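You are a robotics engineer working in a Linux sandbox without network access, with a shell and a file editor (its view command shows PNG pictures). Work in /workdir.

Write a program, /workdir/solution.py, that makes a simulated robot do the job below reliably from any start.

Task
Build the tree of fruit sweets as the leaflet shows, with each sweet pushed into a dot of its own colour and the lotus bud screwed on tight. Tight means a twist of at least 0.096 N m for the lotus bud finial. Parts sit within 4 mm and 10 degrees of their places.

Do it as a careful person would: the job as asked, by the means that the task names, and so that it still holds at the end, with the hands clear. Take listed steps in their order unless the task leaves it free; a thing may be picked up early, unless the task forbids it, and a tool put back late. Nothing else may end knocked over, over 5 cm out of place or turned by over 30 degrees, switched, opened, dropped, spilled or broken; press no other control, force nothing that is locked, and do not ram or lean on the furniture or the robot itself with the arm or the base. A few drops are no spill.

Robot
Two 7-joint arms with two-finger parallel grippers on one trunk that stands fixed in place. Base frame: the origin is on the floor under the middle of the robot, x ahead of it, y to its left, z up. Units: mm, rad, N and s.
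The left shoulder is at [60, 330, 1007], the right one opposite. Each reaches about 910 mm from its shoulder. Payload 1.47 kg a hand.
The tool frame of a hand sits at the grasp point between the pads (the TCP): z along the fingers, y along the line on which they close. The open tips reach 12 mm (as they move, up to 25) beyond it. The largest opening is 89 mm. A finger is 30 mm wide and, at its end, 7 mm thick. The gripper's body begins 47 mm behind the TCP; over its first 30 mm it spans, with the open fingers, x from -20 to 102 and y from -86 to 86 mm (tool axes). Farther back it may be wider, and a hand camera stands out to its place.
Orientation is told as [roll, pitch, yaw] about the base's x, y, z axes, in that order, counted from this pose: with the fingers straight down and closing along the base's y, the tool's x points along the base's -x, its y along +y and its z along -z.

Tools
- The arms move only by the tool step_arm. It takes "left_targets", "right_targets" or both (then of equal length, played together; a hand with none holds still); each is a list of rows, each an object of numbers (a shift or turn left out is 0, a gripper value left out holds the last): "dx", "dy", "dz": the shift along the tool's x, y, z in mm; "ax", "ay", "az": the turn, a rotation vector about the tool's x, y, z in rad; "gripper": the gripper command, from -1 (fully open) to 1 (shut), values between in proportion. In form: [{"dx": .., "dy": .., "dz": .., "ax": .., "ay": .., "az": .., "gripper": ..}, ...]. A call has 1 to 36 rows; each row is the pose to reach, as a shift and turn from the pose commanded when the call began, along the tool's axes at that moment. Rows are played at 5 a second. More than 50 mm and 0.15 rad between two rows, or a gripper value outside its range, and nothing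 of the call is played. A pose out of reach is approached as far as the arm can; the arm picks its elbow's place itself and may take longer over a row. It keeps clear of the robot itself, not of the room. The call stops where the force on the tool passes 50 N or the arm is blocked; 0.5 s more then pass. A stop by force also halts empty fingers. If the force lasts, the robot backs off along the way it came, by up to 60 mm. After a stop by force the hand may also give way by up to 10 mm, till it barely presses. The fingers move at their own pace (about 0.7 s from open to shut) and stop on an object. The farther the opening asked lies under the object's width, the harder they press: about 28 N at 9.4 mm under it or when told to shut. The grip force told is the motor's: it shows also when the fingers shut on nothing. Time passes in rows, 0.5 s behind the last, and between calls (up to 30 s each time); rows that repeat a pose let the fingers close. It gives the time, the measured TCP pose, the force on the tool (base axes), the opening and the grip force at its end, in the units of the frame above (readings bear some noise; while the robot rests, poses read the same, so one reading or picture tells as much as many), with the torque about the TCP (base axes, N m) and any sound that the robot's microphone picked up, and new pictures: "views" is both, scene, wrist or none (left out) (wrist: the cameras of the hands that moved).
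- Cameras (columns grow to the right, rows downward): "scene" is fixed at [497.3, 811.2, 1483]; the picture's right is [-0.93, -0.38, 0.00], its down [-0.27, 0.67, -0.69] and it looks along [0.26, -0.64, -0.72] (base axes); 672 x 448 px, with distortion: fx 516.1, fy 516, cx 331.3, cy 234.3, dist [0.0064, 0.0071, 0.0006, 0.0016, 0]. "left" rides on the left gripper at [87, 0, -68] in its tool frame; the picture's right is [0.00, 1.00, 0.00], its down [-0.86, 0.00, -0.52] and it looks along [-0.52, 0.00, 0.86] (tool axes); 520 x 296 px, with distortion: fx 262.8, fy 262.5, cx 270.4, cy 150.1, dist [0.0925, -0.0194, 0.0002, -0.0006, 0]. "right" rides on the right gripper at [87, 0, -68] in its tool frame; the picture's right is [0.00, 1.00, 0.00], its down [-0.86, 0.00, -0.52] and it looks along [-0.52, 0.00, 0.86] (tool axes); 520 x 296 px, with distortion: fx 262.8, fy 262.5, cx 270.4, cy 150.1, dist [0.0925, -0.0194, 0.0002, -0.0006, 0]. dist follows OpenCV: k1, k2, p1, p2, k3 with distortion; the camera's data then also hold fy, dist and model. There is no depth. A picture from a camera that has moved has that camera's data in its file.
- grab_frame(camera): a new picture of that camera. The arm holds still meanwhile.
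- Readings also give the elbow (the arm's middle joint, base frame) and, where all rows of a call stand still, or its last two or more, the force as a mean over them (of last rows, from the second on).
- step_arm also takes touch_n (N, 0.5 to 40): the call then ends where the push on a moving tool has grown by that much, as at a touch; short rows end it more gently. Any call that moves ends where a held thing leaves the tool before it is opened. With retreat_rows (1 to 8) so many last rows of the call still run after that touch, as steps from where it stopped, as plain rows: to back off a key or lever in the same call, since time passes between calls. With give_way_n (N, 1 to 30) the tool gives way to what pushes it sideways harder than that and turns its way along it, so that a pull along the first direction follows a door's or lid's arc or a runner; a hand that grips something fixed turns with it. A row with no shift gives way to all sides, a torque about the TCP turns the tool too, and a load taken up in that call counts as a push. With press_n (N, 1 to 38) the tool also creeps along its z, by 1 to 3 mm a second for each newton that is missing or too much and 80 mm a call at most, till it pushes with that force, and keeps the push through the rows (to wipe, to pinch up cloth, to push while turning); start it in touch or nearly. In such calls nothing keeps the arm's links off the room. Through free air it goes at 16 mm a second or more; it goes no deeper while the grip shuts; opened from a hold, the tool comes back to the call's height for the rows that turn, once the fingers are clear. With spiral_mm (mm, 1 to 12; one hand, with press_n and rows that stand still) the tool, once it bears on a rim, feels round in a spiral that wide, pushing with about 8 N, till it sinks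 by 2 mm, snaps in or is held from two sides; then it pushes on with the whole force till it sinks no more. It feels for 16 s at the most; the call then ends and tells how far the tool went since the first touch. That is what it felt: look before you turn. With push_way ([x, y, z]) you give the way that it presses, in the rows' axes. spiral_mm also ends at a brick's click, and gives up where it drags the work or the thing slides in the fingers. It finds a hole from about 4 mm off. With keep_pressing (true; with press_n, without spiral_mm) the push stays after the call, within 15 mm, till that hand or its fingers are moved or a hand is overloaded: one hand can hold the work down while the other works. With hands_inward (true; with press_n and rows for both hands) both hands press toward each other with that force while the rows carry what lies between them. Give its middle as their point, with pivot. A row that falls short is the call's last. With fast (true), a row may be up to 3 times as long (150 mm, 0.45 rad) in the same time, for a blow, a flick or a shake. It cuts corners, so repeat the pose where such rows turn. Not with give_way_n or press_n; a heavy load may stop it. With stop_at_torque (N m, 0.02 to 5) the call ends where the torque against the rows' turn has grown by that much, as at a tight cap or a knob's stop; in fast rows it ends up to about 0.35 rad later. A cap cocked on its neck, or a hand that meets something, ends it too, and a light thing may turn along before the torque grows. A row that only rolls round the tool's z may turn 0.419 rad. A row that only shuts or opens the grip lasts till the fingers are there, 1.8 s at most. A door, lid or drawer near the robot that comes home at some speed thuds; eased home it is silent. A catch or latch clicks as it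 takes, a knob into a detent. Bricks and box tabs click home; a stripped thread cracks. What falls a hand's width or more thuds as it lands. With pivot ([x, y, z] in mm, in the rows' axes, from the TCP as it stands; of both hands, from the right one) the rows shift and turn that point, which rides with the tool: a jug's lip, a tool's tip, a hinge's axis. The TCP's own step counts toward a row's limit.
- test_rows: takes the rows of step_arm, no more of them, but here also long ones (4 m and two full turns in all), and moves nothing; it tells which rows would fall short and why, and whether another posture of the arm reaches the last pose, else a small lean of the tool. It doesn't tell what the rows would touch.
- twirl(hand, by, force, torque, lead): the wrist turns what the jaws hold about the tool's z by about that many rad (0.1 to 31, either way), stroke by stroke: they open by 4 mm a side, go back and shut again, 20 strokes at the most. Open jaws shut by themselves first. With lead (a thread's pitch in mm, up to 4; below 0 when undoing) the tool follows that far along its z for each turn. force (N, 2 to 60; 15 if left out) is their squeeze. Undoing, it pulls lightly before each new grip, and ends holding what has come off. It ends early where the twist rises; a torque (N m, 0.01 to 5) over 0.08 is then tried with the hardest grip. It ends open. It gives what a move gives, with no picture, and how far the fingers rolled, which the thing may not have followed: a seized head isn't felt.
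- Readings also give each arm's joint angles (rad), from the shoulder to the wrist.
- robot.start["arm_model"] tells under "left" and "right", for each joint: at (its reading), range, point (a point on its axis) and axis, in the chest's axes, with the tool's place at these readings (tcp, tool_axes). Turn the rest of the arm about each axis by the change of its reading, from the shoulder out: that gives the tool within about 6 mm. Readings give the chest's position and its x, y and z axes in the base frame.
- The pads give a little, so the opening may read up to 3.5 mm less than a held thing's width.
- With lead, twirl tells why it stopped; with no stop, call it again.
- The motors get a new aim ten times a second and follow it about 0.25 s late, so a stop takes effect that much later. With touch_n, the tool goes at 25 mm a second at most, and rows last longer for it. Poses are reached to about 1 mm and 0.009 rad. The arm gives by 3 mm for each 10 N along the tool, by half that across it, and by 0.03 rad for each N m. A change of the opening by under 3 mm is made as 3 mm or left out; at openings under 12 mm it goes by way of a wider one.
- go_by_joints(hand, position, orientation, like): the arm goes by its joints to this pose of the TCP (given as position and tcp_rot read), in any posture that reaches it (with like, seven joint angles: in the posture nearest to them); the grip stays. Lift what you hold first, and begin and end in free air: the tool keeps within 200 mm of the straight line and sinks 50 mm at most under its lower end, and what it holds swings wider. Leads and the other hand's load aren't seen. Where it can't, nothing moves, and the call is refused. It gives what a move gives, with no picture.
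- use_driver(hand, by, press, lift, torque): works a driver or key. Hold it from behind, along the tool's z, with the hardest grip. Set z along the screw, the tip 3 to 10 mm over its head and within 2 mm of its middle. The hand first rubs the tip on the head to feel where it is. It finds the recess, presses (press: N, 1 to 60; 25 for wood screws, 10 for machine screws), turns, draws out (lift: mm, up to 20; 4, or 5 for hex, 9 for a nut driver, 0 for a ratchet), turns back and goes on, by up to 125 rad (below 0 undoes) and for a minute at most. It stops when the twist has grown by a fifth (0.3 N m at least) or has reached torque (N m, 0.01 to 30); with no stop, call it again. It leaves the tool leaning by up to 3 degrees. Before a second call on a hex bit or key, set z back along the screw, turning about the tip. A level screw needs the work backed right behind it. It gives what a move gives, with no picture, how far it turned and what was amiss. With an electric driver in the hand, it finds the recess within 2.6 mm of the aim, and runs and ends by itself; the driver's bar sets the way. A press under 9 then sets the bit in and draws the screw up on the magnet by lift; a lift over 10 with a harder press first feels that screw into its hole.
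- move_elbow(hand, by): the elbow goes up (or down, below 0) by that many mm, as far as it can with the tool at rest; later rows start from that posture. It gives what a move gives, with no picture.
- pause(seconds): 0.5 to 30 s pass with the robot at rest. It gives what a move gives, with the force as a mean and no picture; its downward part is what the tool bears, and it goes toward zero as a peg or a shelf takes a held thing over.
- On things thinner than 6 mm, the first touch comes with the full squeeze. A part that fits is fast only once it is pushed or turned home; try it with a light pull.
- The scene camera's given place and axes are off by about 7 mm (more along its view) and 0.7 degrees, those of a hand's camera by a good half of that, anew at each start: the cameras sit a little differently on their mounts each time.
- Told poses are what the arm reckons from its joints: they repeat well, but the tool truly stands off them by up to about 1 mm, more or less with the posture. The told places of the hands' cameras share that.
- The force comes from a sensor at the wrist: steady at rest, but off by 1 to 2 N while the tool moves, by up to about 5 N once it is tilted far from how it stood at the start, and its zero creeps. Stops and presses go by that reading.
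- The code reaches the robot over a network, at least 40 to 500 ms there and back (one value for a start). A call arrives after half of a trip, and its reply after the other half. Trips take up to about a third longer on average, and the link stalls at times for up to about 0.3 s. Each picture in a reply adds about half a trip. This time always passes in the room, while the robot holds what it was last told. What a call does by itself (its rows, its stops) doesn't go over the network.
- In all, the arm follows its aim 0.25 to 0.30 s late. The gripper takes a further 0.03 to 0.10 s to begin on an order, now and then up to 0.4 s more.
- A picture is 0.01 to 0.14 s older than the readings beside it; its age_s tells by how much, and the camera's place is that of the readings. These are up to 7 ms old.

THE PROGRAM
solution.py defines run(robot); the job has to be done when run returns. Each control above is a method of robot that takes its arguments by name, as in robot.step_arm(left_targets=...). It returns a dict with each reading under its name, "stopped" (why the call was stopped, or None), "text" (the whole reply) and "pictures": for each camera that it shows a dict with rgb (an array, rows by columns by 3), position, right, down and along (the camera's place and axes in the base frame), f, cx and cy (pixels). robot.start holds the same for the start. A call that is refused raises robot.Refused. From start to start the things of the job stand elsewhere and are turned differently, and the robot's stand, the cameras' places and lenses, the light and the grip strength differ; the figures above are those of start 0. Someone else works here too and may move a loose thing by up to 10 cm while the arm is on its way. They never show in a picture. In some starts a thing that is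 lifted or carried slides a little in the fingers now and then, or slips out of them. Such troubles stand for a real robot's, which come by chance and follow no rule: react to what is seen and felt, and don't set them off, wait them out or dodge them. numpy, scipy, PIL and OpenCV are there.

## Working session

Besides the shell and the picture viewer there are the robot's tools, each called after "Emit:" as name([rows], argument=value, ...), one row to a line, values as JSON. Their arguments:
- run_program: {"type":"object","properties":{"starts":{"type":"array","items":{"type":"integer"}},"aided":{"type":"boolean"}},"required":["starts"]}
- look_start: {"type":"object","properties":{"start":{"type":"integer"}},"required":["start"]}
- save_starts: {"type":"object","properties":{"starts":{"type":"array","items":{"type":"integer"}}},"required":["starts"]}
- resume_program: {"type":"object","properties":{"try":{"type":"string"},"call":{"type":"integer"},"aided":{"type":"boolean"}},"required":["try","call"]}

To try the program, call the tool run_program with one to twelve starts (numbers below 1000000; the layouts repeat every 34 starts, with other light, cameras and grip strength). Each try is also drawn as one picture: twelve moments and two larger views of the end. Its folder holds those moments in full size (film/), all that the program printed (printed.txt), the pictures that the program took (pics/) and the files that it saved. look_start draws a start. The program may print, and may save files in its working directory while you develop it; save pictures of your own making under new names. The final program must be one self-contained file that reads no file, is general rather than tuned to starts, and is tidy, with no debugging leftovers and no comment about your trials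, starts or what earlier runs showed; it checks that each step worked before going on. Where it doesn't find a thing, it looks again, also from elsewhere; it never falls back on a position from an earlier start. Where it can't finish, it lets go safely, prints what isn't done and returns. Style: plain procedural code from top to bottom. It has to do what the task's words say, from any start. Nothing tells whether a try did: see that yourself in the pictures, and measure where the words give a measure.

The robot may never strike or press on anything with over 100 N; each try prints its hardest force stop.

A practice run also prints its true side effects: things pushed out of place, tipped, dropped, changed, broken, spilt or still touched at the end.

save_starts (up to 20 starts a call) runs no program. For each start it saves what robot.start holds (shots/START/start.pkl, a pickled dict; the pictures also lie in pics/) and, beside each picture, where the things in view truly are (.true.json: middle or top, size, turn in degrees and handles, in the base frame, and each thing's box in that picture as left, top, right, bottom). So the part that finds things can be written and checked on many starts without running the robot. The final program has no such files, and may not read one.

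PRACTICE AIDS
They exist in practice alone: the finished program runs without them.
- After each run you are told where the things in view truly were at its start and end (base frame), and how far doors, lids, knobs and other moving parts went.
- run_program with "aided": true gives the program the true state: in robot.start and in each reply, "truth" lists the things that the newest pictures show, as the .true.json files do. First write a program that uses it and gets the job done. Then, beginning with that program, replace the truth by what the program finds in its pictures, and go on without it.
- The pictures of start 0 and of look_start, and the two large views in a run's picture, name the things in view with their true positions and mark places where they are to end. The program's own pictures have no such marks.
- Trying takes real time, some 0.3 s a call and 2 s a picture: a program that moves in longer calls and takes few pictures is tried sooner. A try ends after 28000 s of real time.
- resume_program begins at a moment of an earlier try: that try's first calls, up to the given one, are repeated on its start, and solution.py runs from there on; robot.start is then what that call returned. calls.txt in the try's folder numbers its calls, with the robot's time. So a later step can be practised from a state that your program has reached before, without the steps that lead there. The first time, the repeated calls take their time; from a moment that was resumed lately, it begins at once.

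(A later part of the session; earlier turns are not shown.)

```bash
cd /workdir; wc -l src/*.py src_old1/*.py; cat src/vision.py src/find.py
```

```text
   231 src/find.py
   456 src/job.py
   209 src/motion.py
   245 src/plan.py
   137 src/vision.py
   205 src_old1/find.py
   421 src_old1/job.py
   108 src_old1/motion.py
   191 src_old1/plan.py
   132 src_old1/vision.py
  2335 total
import contextlib
import functools
import itertools
from types import SimpleNamespace

import cv2
import numpy as np
from scipy.optimize import least_squares
from scipy.spatial.transform import Rotation

TABLE = 720.0
UP = np.array([0.0, 0.0, 1.0])
THIRD = 2 * np.pi / 3
HUES = {'purple': (-85, -8), 'pink': (-42, -1), 'red': (-1, 19), 'orange': (19, 38), 'yellow': (38, 62),
        'green': (66, 135)}
TINTS = {'purple': (0.55, 0.18, 0.53), 'pink': (1.7, 0.85, 1.15), 'red': (1.2, 0.2, 0.05), 'orange': (1.5, 0.85, 0.1),
         'yellow': (1.5, 1.2, 0.1), 'green': (0.43, 0.74, 0.12), 'grey': (1.0, 1.0, 1.0)}


def wrap(angle, period=2 * np.pi):
    return (angle + period / 2) % period - period / 2


def distance(a, b):
    return np.linalg.norm(np.asarray(a)[..., :2] - np.asarray(b)[..., :2], axis=-1)


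def heading_vector(angle):
    return np.stack([np.cos(angle), np.sin(angle), np.zeros_like(angle)], -1)


def ring(radius, height=0.0, count=48, phase=0.0):
    return radius * heading_vector(phase + np.arange(count) * 2 * np.pi / count) + height * UP


def lathe(profile, count=48):
    return np.vstack([ring(radius, height, count, height) for height, radius in profile])


def camera(picture, mount):
    u, _, v = np.linalg.svd(np.array([picture['right'], picture['down'], picture['along']], float).T)
    axes = u @ v
    return SimpleNamespace(picture=picture, origin=np.array(picture['position']) + axes @ mount[:3],
                           axes=axes @ Rotation.from_rotvec(mount[3:]).as_matrix())


def project(view, points):
    """Pixels of points in the base frame; what lies behind or far beside the camera lands outside the picture."""
    picture = view.picture
    local = (np.asarray(points, float) - view.origin) @ view.axes
    depth = np.maximum(local[..., 2], 1e-3)
    x, y = np.clip(local[..., 0] / depth, -1.5, 1.5), np.clip(local[..., 1] / depth, -1.5, 1.5)
    k1, k2, p1, p2, k3 = picture['dist']
    r2 = np.minimum(x * x + y * y, 2.0)
    gain = 1 + r2 * (k1 + r2 * (k2 + r2 * k3))
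    return np.stack([picture['f'] * (x * gain + 2 * p1 * x * y + p2 * (r2 + 2 * x * x)) + picture['cx'],
                     picture['fy'] * (y * gain + 2 * p2 * x * y + p1 * (r2 + 2 * y * y)) + picture['cy']], -1)


def well_in_view(view, point, margin=25):
    rows, columns = view.picture['rgb'].shape[:2]
    column, row = project(view, point)
    return margin < column < columns - margin and margin < row < rows - margin


def sample(image, pixels, outside=0.0):
    return cv2.remap(image, pixels.astype(np.float32), None, cv2.INTER_LINEAR, borderValue=(outside,) * 3)


def table_grid(step, height=TABLE):
    return np.stack(np.meshgrid(np.arange(480, 980, step), np.arange(-520, 780, step), [height], indexing='ij'), -1)[:, :, 0]


def table_white(picture):
    """The colour of the bare grey table in this camera."""
    pixels = project(camera(picture, np.zeros(6)), table_grid(10)[5:40])
    colours = sample(picture['rgb'], pixels).reshape(-1, 3)
    return np.median(colours[(colours.min(1) > 0.65 * colours.max(1)) & (colours.min(1) > 45)], 0)


def make_view(picture, mount, white):
    view = camera(picture, mount)
    view.rgb = cv2.GaussianBlur((picture['rgb'] / white).astype(np.float32), (0, 0), 0.7)
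    hue, saturation, value = cv2.split(cv2.cvtColor(view.rgb, cv2.COLOR_RGB2HSV))
    hue = (hue + 120) % 360 - 120
    chroma = value * saturation
    vivid = (saturation > 0.3) & (chroma > 0.13)
    masks = {name: vivid & (hue >= low) & (hue < high) for name, (low, high) in HUES.items()}
    dusky = value < 0.45 - 0.012 * hue
    masks['purple'] &= dusky | (hue < -42)
    masks['pink'] &= ~dusky
    filled = cv2.morphologyEx(value, cv2.MORPH_CLOSE, np.ones((13, 13), np.uint8))
    masks['hole'] = cv2.dilate(np.uint8((value < 0.7 * filled) & (filled > 0.8)), np.ones((7, 7), np.uint8))
    masks['grey'] = (saturation < 0.3) & (value > 0.4)
    masks['fruit'] = vivid & ~masks['green']
    masks['gold'] = vivid & (hue > 30) & (hue < 62)
    masks['lit'] = (hue < 19) | (hue > 66) | (chroma > 0.3)
    masks['pale'] = saturation < 0.76
    masks['wood'] = masks['pale'] & (saturation > 0.3) & (hue > 22) & (hue < 56)
    view.masks = {name: mask.astype(np.float32) for name, mask in masks.items()}
    return view


def contrast(inside, outside):
    """Channel weights that tell two colours apart whatever gloss or grey is added to them."""
    weights = np.subtract(TINTS[inside], TINTS[outside])
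    weights -= weights.mean()
    return weights / (weights @ weights)


def outline_shift(view, cloud, weights, span, rough=0.4):
    """How far (pixels) the outline of a convex body lies from that of the cloud; None if it is not clearly seen."""
    field = view.rgb @ np.float32(weights)
    normals = ring(1, count=40)[:, :2]
    pixels = project(view, cloud)
    rim = pixels[(pixels @ normals.T).argmax(0)]
    design = np.c_[normals, np.ones(len(normals))]
    scale = view.picture['f'] / max((cloud.mean(0) - view.origin) @ view.axes[:, 2], 30)
    shift, tolerance = np.zeros(2), 0.5 + rough * scale
    for reach in (span * scale + 2, span * scale / 2 + 2, 1.5 * scale + 2):
        steps = np.arange(-reach, reach, 0.5)
        profiles = sample(field, rim[:, None] + shift + steps[:, None] * normals[:, None], np.nan)
        fall = np.nan_to_num(profiles[:, :-3] - profiles[:, 3:])
        peak = fall.max(1)
        near = abs(np.arange(fall.shape[1]) - fall.argmax(1)[:, None]) < 6
        share = np.maximum(fall - 0.5 * peak[:, None], 0) * near + 1e-9
        offsets = share @ (steps[:-3] + 0.75) / share.sum(1)
        strong = (peak > max(0.05, 0.25 * np.percentile(peak, 75))) & np.isfinite(profiles).all(1)
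        if strong.mean() < 0.6:
            return None
        fit = np.zeros(3)
        for width in (reach, reach / 2, reach / 4 + 0.3, tolerance, tolerance):
            trust = strong / (1 + ((offsets - design @ fit) / width) ** 2) ** 2
            fit = np.linalg.solve(design.T * trust @ design + np.diag([1e-3, 1e-3, 1]), design.T * trust @ offsets)
        shift += fit[:2]
    agree = strong & (abs(offsets - design @ fit) < tolerance)
    return shift if agree.mean() > 0.62 and abs(fit[2]) < 0.8 + 1.2 * scale else None
from vision import *
#--
PLATE_HEIGHT, PLATE_RADIUS = 52.0, 67.0
DISC, POST, PEG, DOT = 15.0, 60.0, 13.0, 14.0
TIERS = {
    'large tier': SimpleNamespace(radius=100, post=20, ring=82, phase=0, dots=('yellow', 'red') * 3),
    'medium tier': SimpleNamespace(radius=70, post=20, ring=52.5, phase=np.pi / 6, dots=('orange', 'purple') * 3),
    'small tier': SimpleNamespace(radius=50, post=12.5, ring=34, phase=0, dots=('pink',) * 3)}
SWEETS = {
    'red': SimpleNamespace(name='chilli', waist=10, profile=((3, 7), (6, 8), (12, 8), (20, 7), (30, 4.3), (39, 0.7))),
    'yellow': SimpleNamespace(name='mango', waist=13, profile=((0, 4), (3, 7.5), (8, 9.8), (13, 10.5), (19, 9.8), (27, 6.5), (33, 1))),
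    'orange': SimpleNamespace(name='orange', waist=11, profile=((0, 4), (2, 7.5), (6, 10.8), (11, 12), (16, 10.8), (20, 7.5), (22.5, 3))),
    'purple': SimpleNamespace(name='mangosteen', waist=11.5, profile=((0, 4), (2, 7.7), (6, 11), (11.5, 12.3), (17, 11), (21, 7.5))),
    'pink': SimpleNamespace(name='rose apple', waist=8, profile=((0, 6), (2, 9.3), (7, 10.8), (14, 9.8), (23, 6.8), (28, 2.5)))}
BUD = ((0, 12), (12, 12), (22, 14.3), (35, 9.5), (48, 0.3))
PEDESTAL = ((1, 66.3), (PLATE_HEIGHT, 64.3))
GOLD_ON_GREY = (1.4, 0.0, -0.85)
BLOCK_TOP, PITCH, PIN = 22.0, 44.0, 14.0
HOLES = np.array([(PITCH * i, PITCH * j, BLOCK_TOP) for i in (-1, 0, 1) for j in (-2, -1, 0, 1, 2)])


def place(points, pose):
    """Points of a thing in the base frame; a pose is x, y, z of its foot and its turn about the vertical."""
    return points @ Rotation.from_rotvec(pose[3] * UP).as_matrix().T + pose[:3]


def dots_of(name):
    tier = TIERS[name]
    return ring(tier.ring, DISC, len(tier.dots), tier.phase)


def position_of(job, spot):
    """Where a sweet stands in a hole of the block or on a dot of a tier."""
    name, index = spot
    return place((HOLES if name == 'block' else dots_of(name))[index], job.things[name])


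def best_match(view, pattern, height, turns, allowed=None, step=3.0):
    """Score and pose at which a pattern, a list of colours with points at one height, agrees best with a view."""
    grid = table_grid(step, height)
    rows, columns = grid.shape[:2]
    maps = [np.pad(sample(view.masks[colour], project(view, grid + points[0, 2] * UP)), 50)
            for colour, points in pattern]
    best = (0.0, None)
    for turn in turns:
        score = 1.0 if allowed is None else allowed(grid)
        for seen, (_, points) in zip(maps, pattern):
            cells = 50 + np.round(place(points, np.array([0, 0, 0, turn]))[:, :2] / step).astype(int)
            score = score * (0.02 + sum(seen[i:i + rows, j:j + columns] for i, j in cells) / len(cells))
        score = cv2.GaussianBlur(score ** (1 / len(pattern)), (0, 0), 1.0)
        i, j = np.unravel_index(score.argmax(), score.shape)
        if score[i, j] > best[0]:
            best = (score[i, j], np.array([*grid[i, j], turn]))
    return best


def pattern_of(job, name):
    """The colours by which a thing is known, and the turns that have to be tried."""
    if name in TIERS:
        tier, count = TIERS[name], len(TIERS[name].dots)
        marks = [(colour, np.vstack([dot + ring(9, count=4) for dot, its in zip(dots_of(name), tier.dots) if its == colour]))
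                 for colour in dict.fromkeys(tier.dots)]
        leaf = ring(tier.ring + 6, DISC, count, tier.phase + np.pi / count)
        return marks + [('green', leaf)], np.arange(-THIRD / 2, THIRD / 2, 6 / tier.ring)
    if name == 'pedestal':
        return [('gold', ring(60, PLATE_HEIGHT, 16)), ('gold', ring(35, PLATE_HEIGHT, 8)), ('gold', ring(60, 0, 16)),
                ('grey', ring(73, PLATE_HEIGHT, 16))], [0.0]
    if name == 'bud':
        return [('gold', ring(5, z, 4)) for z in (8, 22, 34)] + [('grey', ring(32, 22, 12))] * 2, [0.0]
    gaps = np.array([(PITCH * i, PITCH * j, BLOCK_TOP) for i in (-0.5, 0.5) for j in (-1.5, -0.5, 0.5, 1.5)])
    if not job.sweets:
        return [('fruit', (HOLES[:, None] + ring(5, 11, 3)).reshape(-1, 3)), ('grey', gaps)], np.arange(-1.57, 1.57, 0.06)
    kinds = np.array([job.sweets.get(('block', index), 'hole') for index in range(len(HOLES))])
    marks = [(kind, (HOLES[kinds == kind, None] + (ring(0, 0, 1) if kind == 'hole' else ring(5, 11, 3))).reshape(-1, 3)) for kind in set(kinds)]
    return marks + [('grey', gaps)], np.arange(0, 2 * np.pi, 0.05)


def marks_of(job, name):
    """The outlines by which a thing is measured: a point of it, the body round that point, its contrast and roughness."""
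    if name in TIERS:
        return [(dot, np.vstack([ring(DOT)] + [lathe(SWEETS[colour].profile)] * ((name, index) in job.sweets)), contrast(colour, 'green'), 0.4)
                for index, (dot, colour) in enumerate(zip(dots_of(name), TIERS[name].dots))]
    if name == 'block':
        return [(HOLES[index], lathe(SWEETS[colour].profile), contrast(colour, 'grey'), 0.5)
                for (owner, index), colour in job.sweets.items() if owner == 'block']
    if name == 'pedestal':
        return [(PLATE_HEIGHT * UP, lathe(PEDESTAL) - PLATE_HEIGHT * UP, GOLD_ON_GREY, 1.1)]
    return [(22 * UP, lathe(BUD) - 22 * UP, GOLD_ON_GREY, 0.7)]


def sightings(job, view, name, pose, span):
    """Points of a thing with the pixels at which they are seen."""
    seen = []
    for point, body, weights, rough in marks_of(job, name):
        shift = outline_shift(view, body + place(point, pose), weights, span, rough)
        if shift is not None:
            seen.append((point, project(view, place(point, pose)) + shift))
    return seen


def measure(job, view, name, pose):
    """The exact pose of a thing that stands near this pose, and whether enough of the marks in view agree on it."""
    for span in (5, 2.5):
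        seen = sightings(job, view, name, pose, span)
        if not seen:
            return pose, False
        points, pixels = map(np.array, zip(*seen))
        changed = lambda change: pose + [change[0], change[1], 0, change[2] / 100]
        fit = least_squares(lambda change: np.r_[(project(view, place(points, changed(change))) - pixels).ravel(),
                                                 change * [0.02, 0.02, 0.3]], np.zeros(3), loss='soft_l1', f_scale=0.5)
        pose, agreed = changed(fit.x), (np.hypot(*fit.fun[:-3].reshape(-1, 2).T) < 2.5).sum()
    in_view = sum(well_in_view(view, place(point, pose)) for point, *_ in marks_of(job, name))
    return pose, agreed >= (2 if name in TIERS else max(1, 0.45 * in_view))


def peg_turn(view, pose):
    """The turn of the pedestal's three-sided peg, from the edges between its bright top and its dark sides."""
    brightness = np.log(view.rgb.sum(-1) + 0.1)
    along = np.linspace(-6.5, 6.5, 12)
    shifts = np.array([(x, y, 0) for x in np.arange(-2.5, 2.6, 0.5) for y in np.arange(-2.5, 2.6, 0.5)])
    top = pose[:3] + (PLATE_HEIGHT + PEG) * UP + shifts[:, None]
    steps = []
    for turn in np.radians(np.arange(360)):
        edge = top + along[:, None] * heading_vector(turn + np.pi / 2)
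        inner, outer = (sample(brightness, project(view, edge - depth * heading_vector(turn))) for depth in (3.7, 5.6))
        steps.append(np.sort(inner - outer)[:, :9].mean(1))
    score = np.reshape(steps, (3, 120, -1)).sum(0).max(1)
    return wrap(np.radians(score.argmax()), THIRD), score.max()


def sweet_colours(view, pose):
    """For each hole of the block, how much of each colour stands in it."""
    pixels = project(view, place(HOLES, pose)[:, None] + np.vstack([ring(radius, 11, 12) for radius in (3, 6, 9)]))
    return np.stack([sample(view.masks[colour], pixels).mean(1) for colour in SWEETS], 1)


def stands_in(job, view, dot):
    """Whether a sweet is seen to hide a dot's hole and to stand out above the dot."""
    colour, foot = TIERS[dot[0]].dots[dot[1]], position_of(job, dot)
    body = lathe(SWEETS[colour].profile[1:], 24) * [0.85, 0.85, 1] + foot
    behind = body + (body - view.origin) * (body[:, 2:] - foot[2]) / (view.origin[2] - body[:, 2:])
    marks = foot + ring(2.5, count=8), body[distance(behind, foot) > DOT + 1]
    return all(len(points) > 7 and sample(view.masks[colour], project(view, points)[None]).mean() > 0.5 for points in marks)


def accounted_for(job, view):
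    """The pixels that show gold or sweet colours of things whose places are known, painted from the table up."""
    shapes = []
    for name, pose in job.things.items():
        if name in TIERS:
            tier = TIERS[name]
            shapes += [(pose[2], 1, pose[:3] + lathe(((0, tier.radius), (DISC, tier.radius)))),
                       (pose[2] + 1, 0, pose[:3] + ring(tier.radius - 6, DISC)),
                       (pose[2] + 3, 1, pose[:3] + lathe(((DISC, tier.post + 1), (POST, tier.post + 1), (POST + PEG, 9))))]
            shapes += [(pose[2] + 2, 1, place(dot + ring(DOT + 1), pose)) for dot in dots_of(name)]
        elif name != 'block':
            shapes.append((pose[2], 1, pose[:3] + lathe(BUD if name == 'bud' else PEDESTAL)))
    for spot, colour in job.sweets.items():
        foot = position_of(job, spot)
        shapes.append((foot[2], 1, foot + lathe(SWEETS[colour].profile) * [1.15, 1.15, 1.05]))
    known = np.zeros(view.rgb.shape[:2], np.uint8)
    for _, shown, cloud in sorted(shapes, key=lambda shape: shape[0]):
        cv2.fillConvexPoly(known, cv2.convexHull(project(view, cloud).round().astype(np.int32)), shown)
    return cv2.dilate(known, np.ones((15, 15) if view.fixed else (5, 5), np.uint8)) > 0


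def loose_pattern(kind):
    """The coloured points of a tier, the bud or a sweet in its own axes, and a point in the middle of its first colour."""
    if kind in TIERS:
        tier, dots = TIERS[kind], dots_of(kind)
        marks = [(colour, np.vstack([dot + ring(DOT - 1, count=6) for dot, its in zip(dots, tier.dots) if its == colour]))
                 for colour in dict.fromkeys(tier.dots)]
        return marks + [('green', ring(tier.ring + 6, DISC, len(dots), tier.phase + np.pi / len(dots)))], dots[0]
    if kind == 'bud':
        return [('gold', lathe(BUD, 12))], 22 * UP
    return [(kind, lathe(SWEETS[kind].profile, 10)), ('wood', lathe([(-height, 0.8) for height in (3, 6, 9, 12)], 3))], SWEETS[kind].waist * UP


def patches(view, colour):
    """The pixels of a colour without tinted shadows; a pin is told from a body of like hue by its paleness."""
    shown = view.masks[colour] * view.masks['lit']
    if colour == 'wood':
        return cv2.morphologyEx(shown, cv2.MORPH_OPEN, np.ones((3, 3), np.uint8)) > 0
    body = cv2.morphologyEx(shown, cv2.MORPH_CLOSE, np.ones((5, 5), np.uint8))
    return cv2.morphologyEx(body, cv2.MORPH_OPEN, cv2.getStructuringElement(cv2.MORPH_ELLIPSE, (7, 7))) > 0


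def stray_map(job, view, kind):
    """How much of a loose thing's first colour lies round each pixel that no known thing accounts for."""
    return cv2.blur(np.float32(patches(view, loose_pattern(kind)[0][0][0]) & ~accounted_for(job, view)), (9, 9))


def gap_map(job, view, colour):
    """How far each pixel lies outside (above 0) or inside the patches of a colour; known things count as undecided."""
    shown = patches(view, colour)
    outside, inside = (cv2.distanceTransform(np.uint8(mask), cv2.DIST_L2, 3) for mask in (~shown, shown))
    return np.where(accounted_for(job, view) & shown, 1.5, outside - inside).astype(np.float32)


def fit_loose(job, views, kind, near):
    """Score, foot point and turn of a thing that lies near a place in any attitude."""
    pattern, anchor = loose_pattern(kind)
    gaps = [[gap_map(job, view, colour) for view in views] for colour, _ in pattern]
    around = np.arange(-60, 61, 3.0)
    cells = np.stack(np.meshgrid(around, around, around[around + near[2] > TABLE + 6]), -1).reshape(len(around), -1, 3)
    strays = sum(np.sqrt(sample(stray_map(job, view, kind), project(view, near + cells)) + 1e-6) for view in views)
    peak = near + cells.reshape(-1, 3)[(strays - 0.002 * np.linalg.norm(cells, axis=-1)).argmax()]
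    normals = ring(1, count=16)[:, :2]

    def scores(turns, anchors, spread):
        shares = []
        for maps, (colour, points) in zip(gaps, pattern):
            cloud = (points - anchor) @ turns.as_matrix().swapaxes(1, 2) + anchors[:, None]
            pixels = [project(view, cloud) for view in views]
            misses = np.array([sample(gap, its, 4.0) for gap, its in zip(maps, pixels)])
            if kind in TIERS or colour == 'wood':
                misses = np.maximum(misses, 0)
            else:
                misses = np.take_along_axis(misses, (np.array(pixels) @ normals.T).argmax(2), 2)
            shares.append(np.mean(1 / (1 + (misses / spread) ** 2), (0, 2)))
        return np.prod(shares, 0) ** (1 / len(shares))

    random, size = np.random.default_rng(0), max(np.linalg.norm(points - anchor, axis=1).max() for _, points in pattern)
    turns, anchors = Rotation.random(6000, random), peak + random.normal(0, 2, (6000, 3))
    for spread in np.geomspace(0.1 * size + 3, 0.5, 14):
        score = scores(turns, anchors, spread + 1)
        best = score.argsort()[-40:].repeat(30)
        turns = Rotation.from_rotvec(random.normal(0, spread / size, (len(best), 3))) * turns[best]
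        anchors = anchors[best] + random.normal(0, 0.6 * spread, (len(best), 3))
    turn = turns[-30:].mean()
    return score.max(), anchors[-30:].mean(0) - turn.apply(anchor), turn
```

```bash
cd /workdir; cat src/plan.py src/motion.py
```

```text
from find import *
#--
SHOULDERS = {'left': np.array([60.0, 330.0, 1007.0]), 'right': np.array([60.0, -330.0, 1007.0])}
HANDS = tuple(SHOULDERS)
BERTHS = {'small tier': 164, 'bud': 138}
CAMERA_PLACE, CAMERA_AXIS = np.array([87.0, 0.0, -68.0]), np.array([-0.52, 0.0, 0.86])
ARM_SPAN, WRIST_OFFSET, WRIST_LENGTH = 636.0, 76.0, 247.0
AROUND = np.array(sorted(np.arange(-2.4, 2.41, 0.15), key=abs))


def bearing(hand, point):
    away = point[:3] - SHOULDERS[hand]
    return np.arctan2(away[1], away[0])


def attitude(heading, tilt):
    """Tool axes with the camera's side facing the heading and the fingers leaning that way by the tilt."""
    ahead = heading_vector(heading)
    x, z = ahead * np.cos(tilt) + UP * np.sin(tilt), ahead * np.sin(tilt) - UP * np.cos(tilt)
    return np.column_stack([x, np.cross(z, x), z])


def stretch(hand, position, axes):
    """How far the wrist has to be from the shoulder for this pose of the tool."""
    x, y, z = (SHOULDERS[hand] - position) @ axes
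    return np.hypot(np.hypot(x, y) - WRIST_OFFSET, z + WRIST_LENGTH)


def within_reach(hand, position, heading, tilt):
    """The same pose, drawn toward the shoulder as far as it has to be."""
    back = -heading_vector(bearing(hand, position))
    pull = next((pull for pull in range(0, 400, 4) if stretch(hand, position + pull * back, attitude(heading, tilt)) < ARM_SPAN + 3), 0)
    return position + pull * back, heading, tilt


def tip_length(opening):
    return np.sqrt(55 ** 2 - (opening / 2 - 9) ** 2) - 30


@functools.cache
def gripper_hull(opening):
    """Points on the fingers, their links, the palm and the camera, in the tool's axes."""
    side, tip = opening / 2, tip_length(opening)
    boxes = [((-15, 15), (side, side + 7), (tip - 17, tip)), ((-15, 15), (side, side + 11), (tip - 36, tip - 18)),
             ((-17, 17), (side, side + 20), (tip - 48, tip - 46)), ((-20, 20), (8, side + 42), (tip - 68, tip - 62)),
             ((-42, 42), (4, 56), (-78, -77)), ((-48, -47), (4, 45), (-240, -90)), ((55, 103), (4, 46), (-48, -47))]
    half = np.vstack([list(itertools.product(*[np.linspace(low, high, 1 + int(np.ceil((high - low - 1) / 12))) for low, high in box]))
                      for box in boxes])
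    return np.vstack([half, half * [1, -1, 1]])


def radius_of(kind):
    if kind in SWEETS:
        return max(radius for _, radius in SWEETS[kind].profile)
    return TIERS[kind].radius if kind in TIERS else PLATE_RADIUS if kind == 'pedestal' else 14.3


def solids(job, without=()):
    """The table and everything on it as upright cylinders: x, y, radius and top."""
    found = [(0, 0, 2000, TABLE)]
    for name, pose in job.things.items():
        if name in without:
            continue
        if name == 'block':
            found += [(x, y, 31, z) for x, y, z in place(HOLES, pose)]
            continue
        if name in TIERS:
            shape = ((radius_of(name), DISC), (TIERS[name].post, POST), (11, POST + PEG))
        elif name == 'pedestal':
            shape = ((radius_of(name), PLATE_HEIGHT), (11, PLATE_HEIGHT + PEG))
        else:
            shape = ((radius_of(name), 35), (8, 48))
        found += [(*pose[:2], radius, pose[2] + height) for radius, height in shape]
    for spot, colour in job.sweets.items():
        if spot not in without:
            x, y, z = position_of(job, spot)
            found += [(x, y, radius_of(colour), z + 20), (x, y, 7, z + SWEETS[colour].profile[-1][0] + 2)]
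    return np.array(found)


def safe_height(job, stop, margin):
    """The lowest height for this pose at which the hand and its load clear everything by a margin."""
    plan, obstacles = job.holding, solids(job)
    body = np.vstack([gripper_hull(plan.width), plan.load]) if plan else gripper_hull(89)
    points = body @ attitude(*stop[1:]).T + stop[0] * [1, 1, 0]
    beneath = distance(points[:, None], obstacles) < obstacles[:, 2] + margin
    return (np.where(beneath, obstacles[:, 3], TABLE + 37) - points[:, 2:]).max() + margin


def grasp_of(kind):
    """How a thing is held: how high above its foot, how far below that the fingers may reach, and how wide it is there."""
    radius = radius_of(kind)
    if kind in SWEETS:
        waist = SWEETS[kind].waist
        sizes, profile = (waist, waist - 2.2, 2 * radius, 11, 60), ((-PIN, 0), *SWEETS[kind].profile)
    elif kind in TIERS:
        sizes, profile = (40, 19, 2 * TIERS[kind].post, 22, 70), [(0, radius * share) for share in (0.25, 0.5, 0.75, 1)]
    elif kind == 'pedestal':
        sizes, profile = (PLATE_HEIGHT + 7, 5.5, 17, 21, 55), PEDESTAL
    else:
        sizes, profile = (22, 14, 2 * radius, 17, 65), BUD
    height, depth, width, play, hover = sizes
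    return SimpleNamespace(kind=kind, height=height, depth=depth, bed=depth, width=width, opening=width + play, hover=hover,
                           lean=0.0, shape=lathe(profile, 24))


def new_plan(grasp, hand, tilt):
    """A grasp by a hand at a tilt, with the finger tips as deep as they may be where it picks and where it puts."""
    across = np.arange(-8, 8.1, 0.5)
    depths = np.min([(room - 15 * abs(np.sin(its)) - across * np.sin(its)) / max(np.cos(its), 0.1)
                     for room, its in ((grasp.depth, tilt), (grasp.bed, tilt - grasp.lean))], 0)
    best = (depths - 0.02 * across ** 2).argmax()
    return SimpleNamespace(**vars(grasp), hand=hand, tilt=tilt, bite=depths[best], cost=np.inf,
                           hold=np.array([across[best], 0.0, tip_length(grasp.width) - depths[best]]))


def tool_at(plan, foot, heading, lean=0.0):
    """The pose of the hand (position, heading, tilt) that holds a thing whose foot is here."""
    return foot[:3] + plan.height * UP - attitude(heading, plan.tilt - lean) @ plan.hold, heading, plan.tilt - lean


def pose_cost(plan, foot, heading, obstacles, lean=0.0):
    """How awkward it is for a hand to hold a thing whose foot is here."""
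    position, _, tilt = tool_at(plan, foot, heading, lean)
    axes, turned = attitude(heading, tilt), abs(heading - bearing(plan.hand, foot))
    span = max(stretch(plan.hand, position + rise * UP, axes) for rise in (0, plan.hover))
    if span > ARM_SPAN or turned > (2.41 if tilt < 0.8 else 1.21):
        return np.inf
    hull = gripper_hull(plan.opening)
    points, tips = hull @ axes.T + position, hull[:, 2] > tip_length(plan.opening) - 37
    obstacles = obstacles[distance(obstacles, position) < 280 + obstacles[:, 2]]
    gaps = np.maximum(distance(points[:, None], obstacles) - obstacles[:, 2], points[:, 2:] - obstacles[:, 3])
    gap = np.where(tips[:, None] & (obstacles[:, 3] < points[tips, 2].min() + 1), 50, gaps).min()
    return 0.25 * turned + 0.02 * max(0, span - ARM_SPAN + 20) + 0.03 * max(0, 7 - gap) ** 2 if gap > -1 else np.inf


def best_heading(plan, foot, obstacles, headings=None):
    """Cost and heading of the best way to hold a thing whose foot is here."""
    headings = bearing(plan.hand, foot) + AROUND if headings is None else headings
    costs = [pose_cost(plan, foot, heading, obstacles) for heading in headings]
    return min(costs), headings[np.argmin(costs)]


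def plan_move(hands, kind, source, target, obstacles, picks=None, turns=None):
    """The hand, tilt and headings that carry an upright thing best from one foot point to another.

    picks limits the headings at the source, turns the angles by which the thing may be turned on the way.
    """
    best = SimpleNamespace(cost=np.inf)
    for tilt, hand in itertools.product(np.arange(0, 1.0, 0.08), hands):
        if 2 * tilt > best.cost:
            break
        plan = new_plan(grasp_of(kind), hand, tilt)
        starts = bearing(hand, source) + AROUND if picks is None else picks
        costs = sorted((2 * tilt + pose_cost(plan, source, heading, obstacles), heading) for heading in starts)
        for cost, pick in costs[:1 if turns is None else 20]:
            if cost < best.cost:
                more, put = best_heading(plan, target, obstacles, None if turns is None else pick + turns)
                if cost + more < best.cost:
                    best, plan.cost, plan.pick, plan.put = plan, cost + more, pick, put
    return best


def plan_fallen(job, kind, foot, turn, dots):
    """The best way to pick up a thing that leans or lies: to stand it up or, failing that, to lay it in a handier place.

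    The fingers close across its axis, so that a change of the hand's tilt changes its lean by as much.
    """
    axis, obstacles, best = turn.apply(UP), solids(job), SimpleNamespace(cost=np.inf)
    way, lean = np.arctan2(axis[1], axis[0]), np.arccos(axis[2])
    skews = (None,) if kind in TIERS else (None, 0.0, 0.5, -0.5, 1.0, -1.0, 1.5)
    for skew, hand, side in itertools.product(skews, HANDS, (1, -1)):
        grasp, off = grasp_of(kind), (side < 0) * np.pi + (skew or 0)
        source = foot + grasp.height * (axis - UP)
        pick = bearing(hand, source) + wrap(way + off - bearing(hand, source))
        grasp.shape = turn.apply(grasp.shape) + foot - source
        grasp.bed = np.inf if kind in TIERS else grasp.width / 2 - 2
        berths = [(None, free_place(job, hand, source, radius_of(kind) + room)) for room in (20, 70)]
        if skew is None:
            grasp.lean, grasp.depth = side * lean, grasp.depth + 3
            targets, penalty = [(dot, position_of(job, dot)) for dot in dots] or berths, 0
        else:
            grasp.lean, grasp.depth = side * (lean - 1.4) * (skew == 0 and lean > 2), grasp.bed
            grasp.opening = min(88, round(2 * abs(grasp.shape @ heading_vector(pick + np.pi / 2)).max()) + 12)
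            targets, penalty = [(None, berth + (grasp.width / 2 - grasp.height) * UP) for _, berth in berths], 6 + 4 * abs(skew)
        for first in np.arange(-0.6, 1.2, 0.1):
            plan = new_plan(grasp, hand, first + grasp.lean)
            cost = penalty + 0.3 * abs(first) + 0.3 * max(0, 8 - plan.bite) + 4 * max(0, plan.tilt - 1.5)
            if cost < best.cost and plan.bite > 2 and -0.55 < plan.tilt < 1.75:
                cost += pose_cost(plan, source, pick, obstacles, grasp.lean)
                for dot, target in targets if cost < best.cost else ():
                    ends = None if skew is None else bearing(hand, target) + wrap(off + np.array([0, 0.8, -0.8]))
                    more, put = best_heading(plan, target, obstacles, ends)
                    if cost + more < best.cost:
                        best, plan.cost, plan.pick, plan.put = plan, cost + more, pick, put
                        plan.source, plan.target, plan.dot = source, target, dot
    return best


def footprints(job, without=()):
    """What stands on the table as x, y and radius."""
    found = [(*pose[:2], radius_of(name)) for name, pose in job.things.items() if name not in ('block', *without)]
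    return np.array(found + [(x, y, 31) for x, y, _ in place(HOLES, job.things['block'])])


def room_at(points, prints):
    return (distance(points[..., None, :], prints) - prints[:, 2]).min(-1)


def table_spots(job, radius, step=8):
    """Places for a thing of this radius within the part of the table that the things at the start showed to be there."""
    spots, prints = table_grid(step).reshape(-1, 3), job.layout
    return spots[(spots[:, 0] - radius > (prints[:, 0] - prints[:, 2]).min()) & (spots[:, 0] + radius < prints[:, 0].max() + 40)
                 & (spots[:, 1] > prints[:, 1].min() - 130) & (spots[:, 1] < prints[:, 1].max() + 130)]


def free_place(job, hand, near, radius, prints=None):
    """A free place for a thing of this radius, near to a point and in easy reach of a hand."""
    spots = table_spots(job, radius)
    room = room_at(spots, footprints(job) if prints is None else prints) - max(radius, 30)
    far = np.maximum(distance(spots, SHOULDERS[hand]) - 660, 0)
    return spots[(distance(spots, near) + 4 * far - 20 * np.minimum(room, 22)).argmin()]


def choose_site(job):
    """A place for the tree that both arms reach, with room to work around it."""
    spots = table_spots(job, 55)
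    spots = spots[distance(spots, SHOULDERS['left']) < 625]
    needs = {'large tier': 178, 'medium tier': 190}
    short = sum(np.maximum(need - distance(spots, job.things[name]), 0) for name, need in needs.items())
    short += np.maximum(134 - room_at(spots, footprints(job, job.things)), 0)
    crowded = sum(distance(spots, job.things[name]) < need for name, need in BERTHS.items())
    way = distance(spots, SHOULDERS['right']) + 0.2 * distance(spots, job.things['pedestal'])
    return spots[(way + 8 * short + 120 * crowded).argmin()]


def choose_route(job, plan, start, end):
    """A corner by way of which a part goes over bare table, as far as that can be."""
    prints, shoulder = footprints(job, [plan.kind, *job.tree]), SHOULDERS[plan.hand]
    corners = table_spots(job, 55, 12)
    corners = np.vstack([corners[(distance(corners, (start + end) / 2) < 130)
                                 & (distance(corners, shoulder) < max(distance(start, shoulder), 640))], (start + end) / 2])
    share = np.linspace(0.15, 1, 12)[:, None, None]
    room = np.minimum(*[room_at(foot + share * (corners - foot), prints).min(0) for foot in (start, end)]) - radius_of(plan.kind)
    return corners[(np.minimum(room, 15) - 0.05 * (distance(corners, start) + distance(corners, end))).argmax()]
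from plan import *
#--
HANDS_DOWN = np.diag([-1.0, 1.0, -1.0])


class Stuck(Exception):
    """The job cannot go on."""


def tool_pose(job, hand):
    """The measured position and axes of a hand."""
    return (np.array(job.reply[hand + '_position'], float),
            Rotation.from_euler('xyz', job.reply[hand + '_tcp_rot']).as_matrix() @ HANDS_DOWN)


def opening_of(job, hand):
    return job.reply[hand + '_gripper_width']


def force_on(job, hand):
    return np.array(job.reply[hand + '_force'], float)


def aim_of(job, hand):
    """Position, heading and tilt that the hand was last sent to."""
    position, axes, wound = job.aims[hand]
    return position, wound + wrap(np.arctan2(axes[0, 1], -axes[1, 1]) - wound), np.arctan2(axes[2, 0], -axes[2, 2])


def take_bearings(job, hand):
    """Aims a hand where it stands; with its fingers down, the last joint tells how far its heading is wound up."""
    position, axes = tool_pose(job, hand)
    job.aims[hand] = position, axes, bearing(hand, position) + job.reply[hand + '_joint angles'][6] * np.sign(SHOULDERS[hand][1])


def go(job, hand, *stops, step=45.0, opening=None, **options):
    """Moves a hand through poses (position, heading, tilt); False if the move was stopped."""
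    path, last = [], aim_of(job, hand)
    for stop in stops:
        turn = np.hypot(stop[1] - last[1], stop[2] - last[2])
        count = int(max(np.linalg.norm(stop[0] - last[0]) / step, turn / 0.13)) + 1
        path += [[a + (b - a) * min(k / count, 1) for a, b in zip(last, stop)] for k in range(1, count + 2)]
        last = stop
    for first in range(0, len(path), 23):
        origin, axes, _ = job.aims[hand]
        rows = []
        for position, heading, tilt in path[first:first + 23]:
            change = np.r_[(position - origin) @ axes, Rotation.from_matrix(axes.T @ attitude(heading, tilt)).as_rotvec()]
            rows.append(dict(zip(('dx', 'dy', 'dz', 'ax', 'ay', 'az'), map(float, change))))
        if opening is not None:
            rows[0]['gripper'] = 1 - 2 * opening / 89
        job.reply = job.robot.step_arm(**{hand + '_targets': rows}, **options)
        if job.holding and (opening_of(job, hand) < 4 or 'left the tool' in str(job.reply['stopped'])):
            job.holding = None
        reached, turned = tool_pose(job, hand)
        if job.reply['stopped'] or 'out of reach' in job.reply['text']:
            job.aims[hand] = reached, turned, min((row[1] for row in path), key=lambda its: np.linalg.norm(attitude(its, 0)[:, 1] - turned[:, 1]))
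            return False
        sent = attitude(heading, tilt)
        job.aims[hand] = (position + reached) / 2, Rotation.from_matrix([sent, turned]).mean().as_matrix(), heading
    return True


def raised(stop, height):
    return stop[0] + height * UP, stop[1], stop[2]


def grip(job, hand, opening):
    job.reply = job.robot.step_arm(**{hand + '_targets': [{'gripper': 1 - 2 * opening / 89}]})


def travel(job, hand, stop, opening=None):
    """Takes an empty hand up, over everything on the table and down to a pose."""
    if job.working not in (None, hand):
        park(job, job.working)
    job.working = hand
    start = aim_of(job, hand)
    lowest = min((gripper_hull(40) @ attitude(*end[1:])[2]).min() for end in (start, stop))
    level = max(max(solids(job)[:, 3].max(), TABLE + 80) + 18 - lowest, min(start[0][2], stop[0][2]))
    corners = [within_reach(hand, *raised(end, level - end[0][2])) for end in (start, stop) if end[0][2] < level - 3]
    if distance(start[0], stop[0]) < 12 and np.hypot(start[1] - stop[1], start[2] - stop[2]) < 0.2:
        corners = []
    go(job, hand, *corners, stop, opening=opening)


def haul(job, stop):
    """Carries the held thing to a pose, rising only as what lies under its way asks; False if it does not get there."""
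    plan = job.holding
    if plan:
        go(job, plan.hand, within_reach(plan.hand, *raised(aim_of(job, plan.hand), PIN + 6)), step=7)
    for attempt in range(2):
        if not job.holding:
            return False
        start, end = np.r_[aim_of(job, plan.hand)], np.r_[stop]
        corner, level, rows = (start + end) / 2, start[2], []
        if plan.kind not in SWEETS:
            corner[:3] = choose_route(job, plan, start[:3], end[:3])
        for first, last in ((start, corner), (corner, end)):
            leg = np.linspace(first, last, 2 + int(max(distance(first, last) / 25, *abs(last - first)[3:] / 0.3)))
            needs = [safe_height(job, (row[:3], *row[3:]), 16) for row in leg]
            for row, need in zip(leg, np.maximum(needs[:-1], needs[1:])):
                if need > level:
                    rows += [(row, level), (row, need + 6)]
                    level = need + 6
            rows.append((last, level))
        go(job, plan.hand, *[within_reach(plan.hand, np.r_[row[:2], height], *row[3:]) for row, height in rows], stop, step=30)
        if job.holding and np.linalg.norm(tool_pose(job, plan.hand)[0] - stop[0]) < 12:
            return True
    return False


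def park(job, hand):
    """Takes a hand back to its own side, out of the other's way, with the elbow up."""
    side = np.sign(SHOULDERS[hand][1])
    rest = SHOULDERS[hand] + [400, 200 * side, 40]
    heading = bearing(hand, rest)
    if job.working == hand:
        travel(job, hand, (rest, np.clip(aim_of(job, hand)[1], heading - 2, heading + 2), 0.0))
    with contextlib.suppress(job.robot.Refused):
        job.reply = job.robot.go_by_joints(hand=hand, position=rest.tolist(), orientation=[0.0, 0.0, wrap(heading + np.pi)],
                                           like=[-side * heading, 0.2, 0.0, 1.6, 0.0, 1.4, 0.0])
    take_bearings(job, hand)
    job.working = None


def view_from(job, name, picture):
    view = make_view(picture, job.mounts[name], job.whites[name])
    view.fixed = name == 'scene'
    return view


def look(job, name):
    return view_from(job, name, job.robot.grab_frame(camera=name)['pictures'][name])


def lower(job, hand, stop, touch, step):
    """Lowers a hand to a pose by feel; gives by how much it stays above it."""
    go(job, hand, stop, step=step, touch_n=touch)
    return tool_pose(job, hand)[0][2] - stop[0][2]


def hover(job, plan, foot):
    travel(job, plan.hand, raised(tool_at(plan, foot, plan.pick, plan.lean), plan.hover), plan.opening)


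def take(job, plan, foot):
    """Lowers the open fingers round a thing and shuts them; if they do not get it, they open and rise again."""
    stop = tool_at(plan, foot, plan.pick, plan.lean)
    if go(job, plan.hand, raised(stop, plan.hover - 22), step=20) and lower(job, plan.hand, stop, 5, 5) < max(2.5, plan.bite - 4):
        grip(job, plan.hand, 0)
        if plan.width - 4.5 < opening_of(job, plan.hand) < plan.opening - 6:
            plan.load = (plan.shape + foot[:3] - stop[0]) @ attitude(*stop[1:])
            job.holding = plan
            return True
    let_go(job, plan)
    return False


def let_go(job, plan):
    job.holding = None
    grip(job, plan.hand, plan.opening)
    go(job, plan.hand, within_reach(plan.hand, *raised(aim_of(job, plan.hand), plan.hover)), step=25)


def set_down(job, plan, berth):
    """Carries the held thing to a place on the table and lets go of it where it touches."""
    stop = tool_at(plan, np.r_[berth[:2], TABLE], plan.put)
    haul(job, raised(stop, plan.hover))
    for push in range(2):
        position, heading, tilt = aim_of(job, plan.hand)
        if not job.holding or lower(job, plan.hand, (np.r_[position[:2], stop[0][2] - 12], heading, tilt), 5, 3) < 30:
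            break
    let_go(job, plan)


def put_away(job):
    """Sets the held thing down on the nearest free place, in the attitude in which it was taken."""
    plan = job.holding
    plan.tilt, plan.lean = plan.tilt - plan.lean, 0.0
    berth = free_place(job, plan.hand, aim_of(job, plan.hand)[0], radius_of(plan.kind) + 30)
    plan.put = best_heading(plan, berth + 5 * UP, solids(job))[1]
    set_down(job, plan, berth)


def search(spacing):
    """Shifts (ahead, aside) and turns that are tried in a widening pattern round a seat."""
    return np.vstack([np.zeros(3), ring(spacing, count=6), ring(2 * spacing, count=12)])


def settle(job, plan, seat, depth, touch, tries):
    """Lowers the held thing until it is home; where it bears on a rim, it tries the places and turns beside it."""
    hand, above = plan.hand, depth + 10
    for ahead, aside, turn in tries:
        stop = tool_at(plan, place(np.array([ahead, aside, 0]), np.r_[seat, plan.put]), plan.put + turn)
        go(job, hand, raised(stop, above), step=15)
        free, above = force_on(job, hand), depth + 4
        for push in range(3):
            short = lower(job, hand, raised(stop, -5), touch, 2.5) - 5
            if not job.holding or short < -3.5:
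                return False
            if short < 2.6 or (push == 2 and short < depth / 2):
                return True
            if short > depth - 3:
                break
            stop = (stop[0] + np.clip(0.3 * (force_on(job, hand) - free) * [1, 1, 0], -1.5, 1.5), *stop[1:])
            go(job, hand, raised(stop, short + 1.5))
        above = max(above, short + 4)
        go(job, hand, raised(aim_of(job, hand), above - short), step=6)
    return False
```

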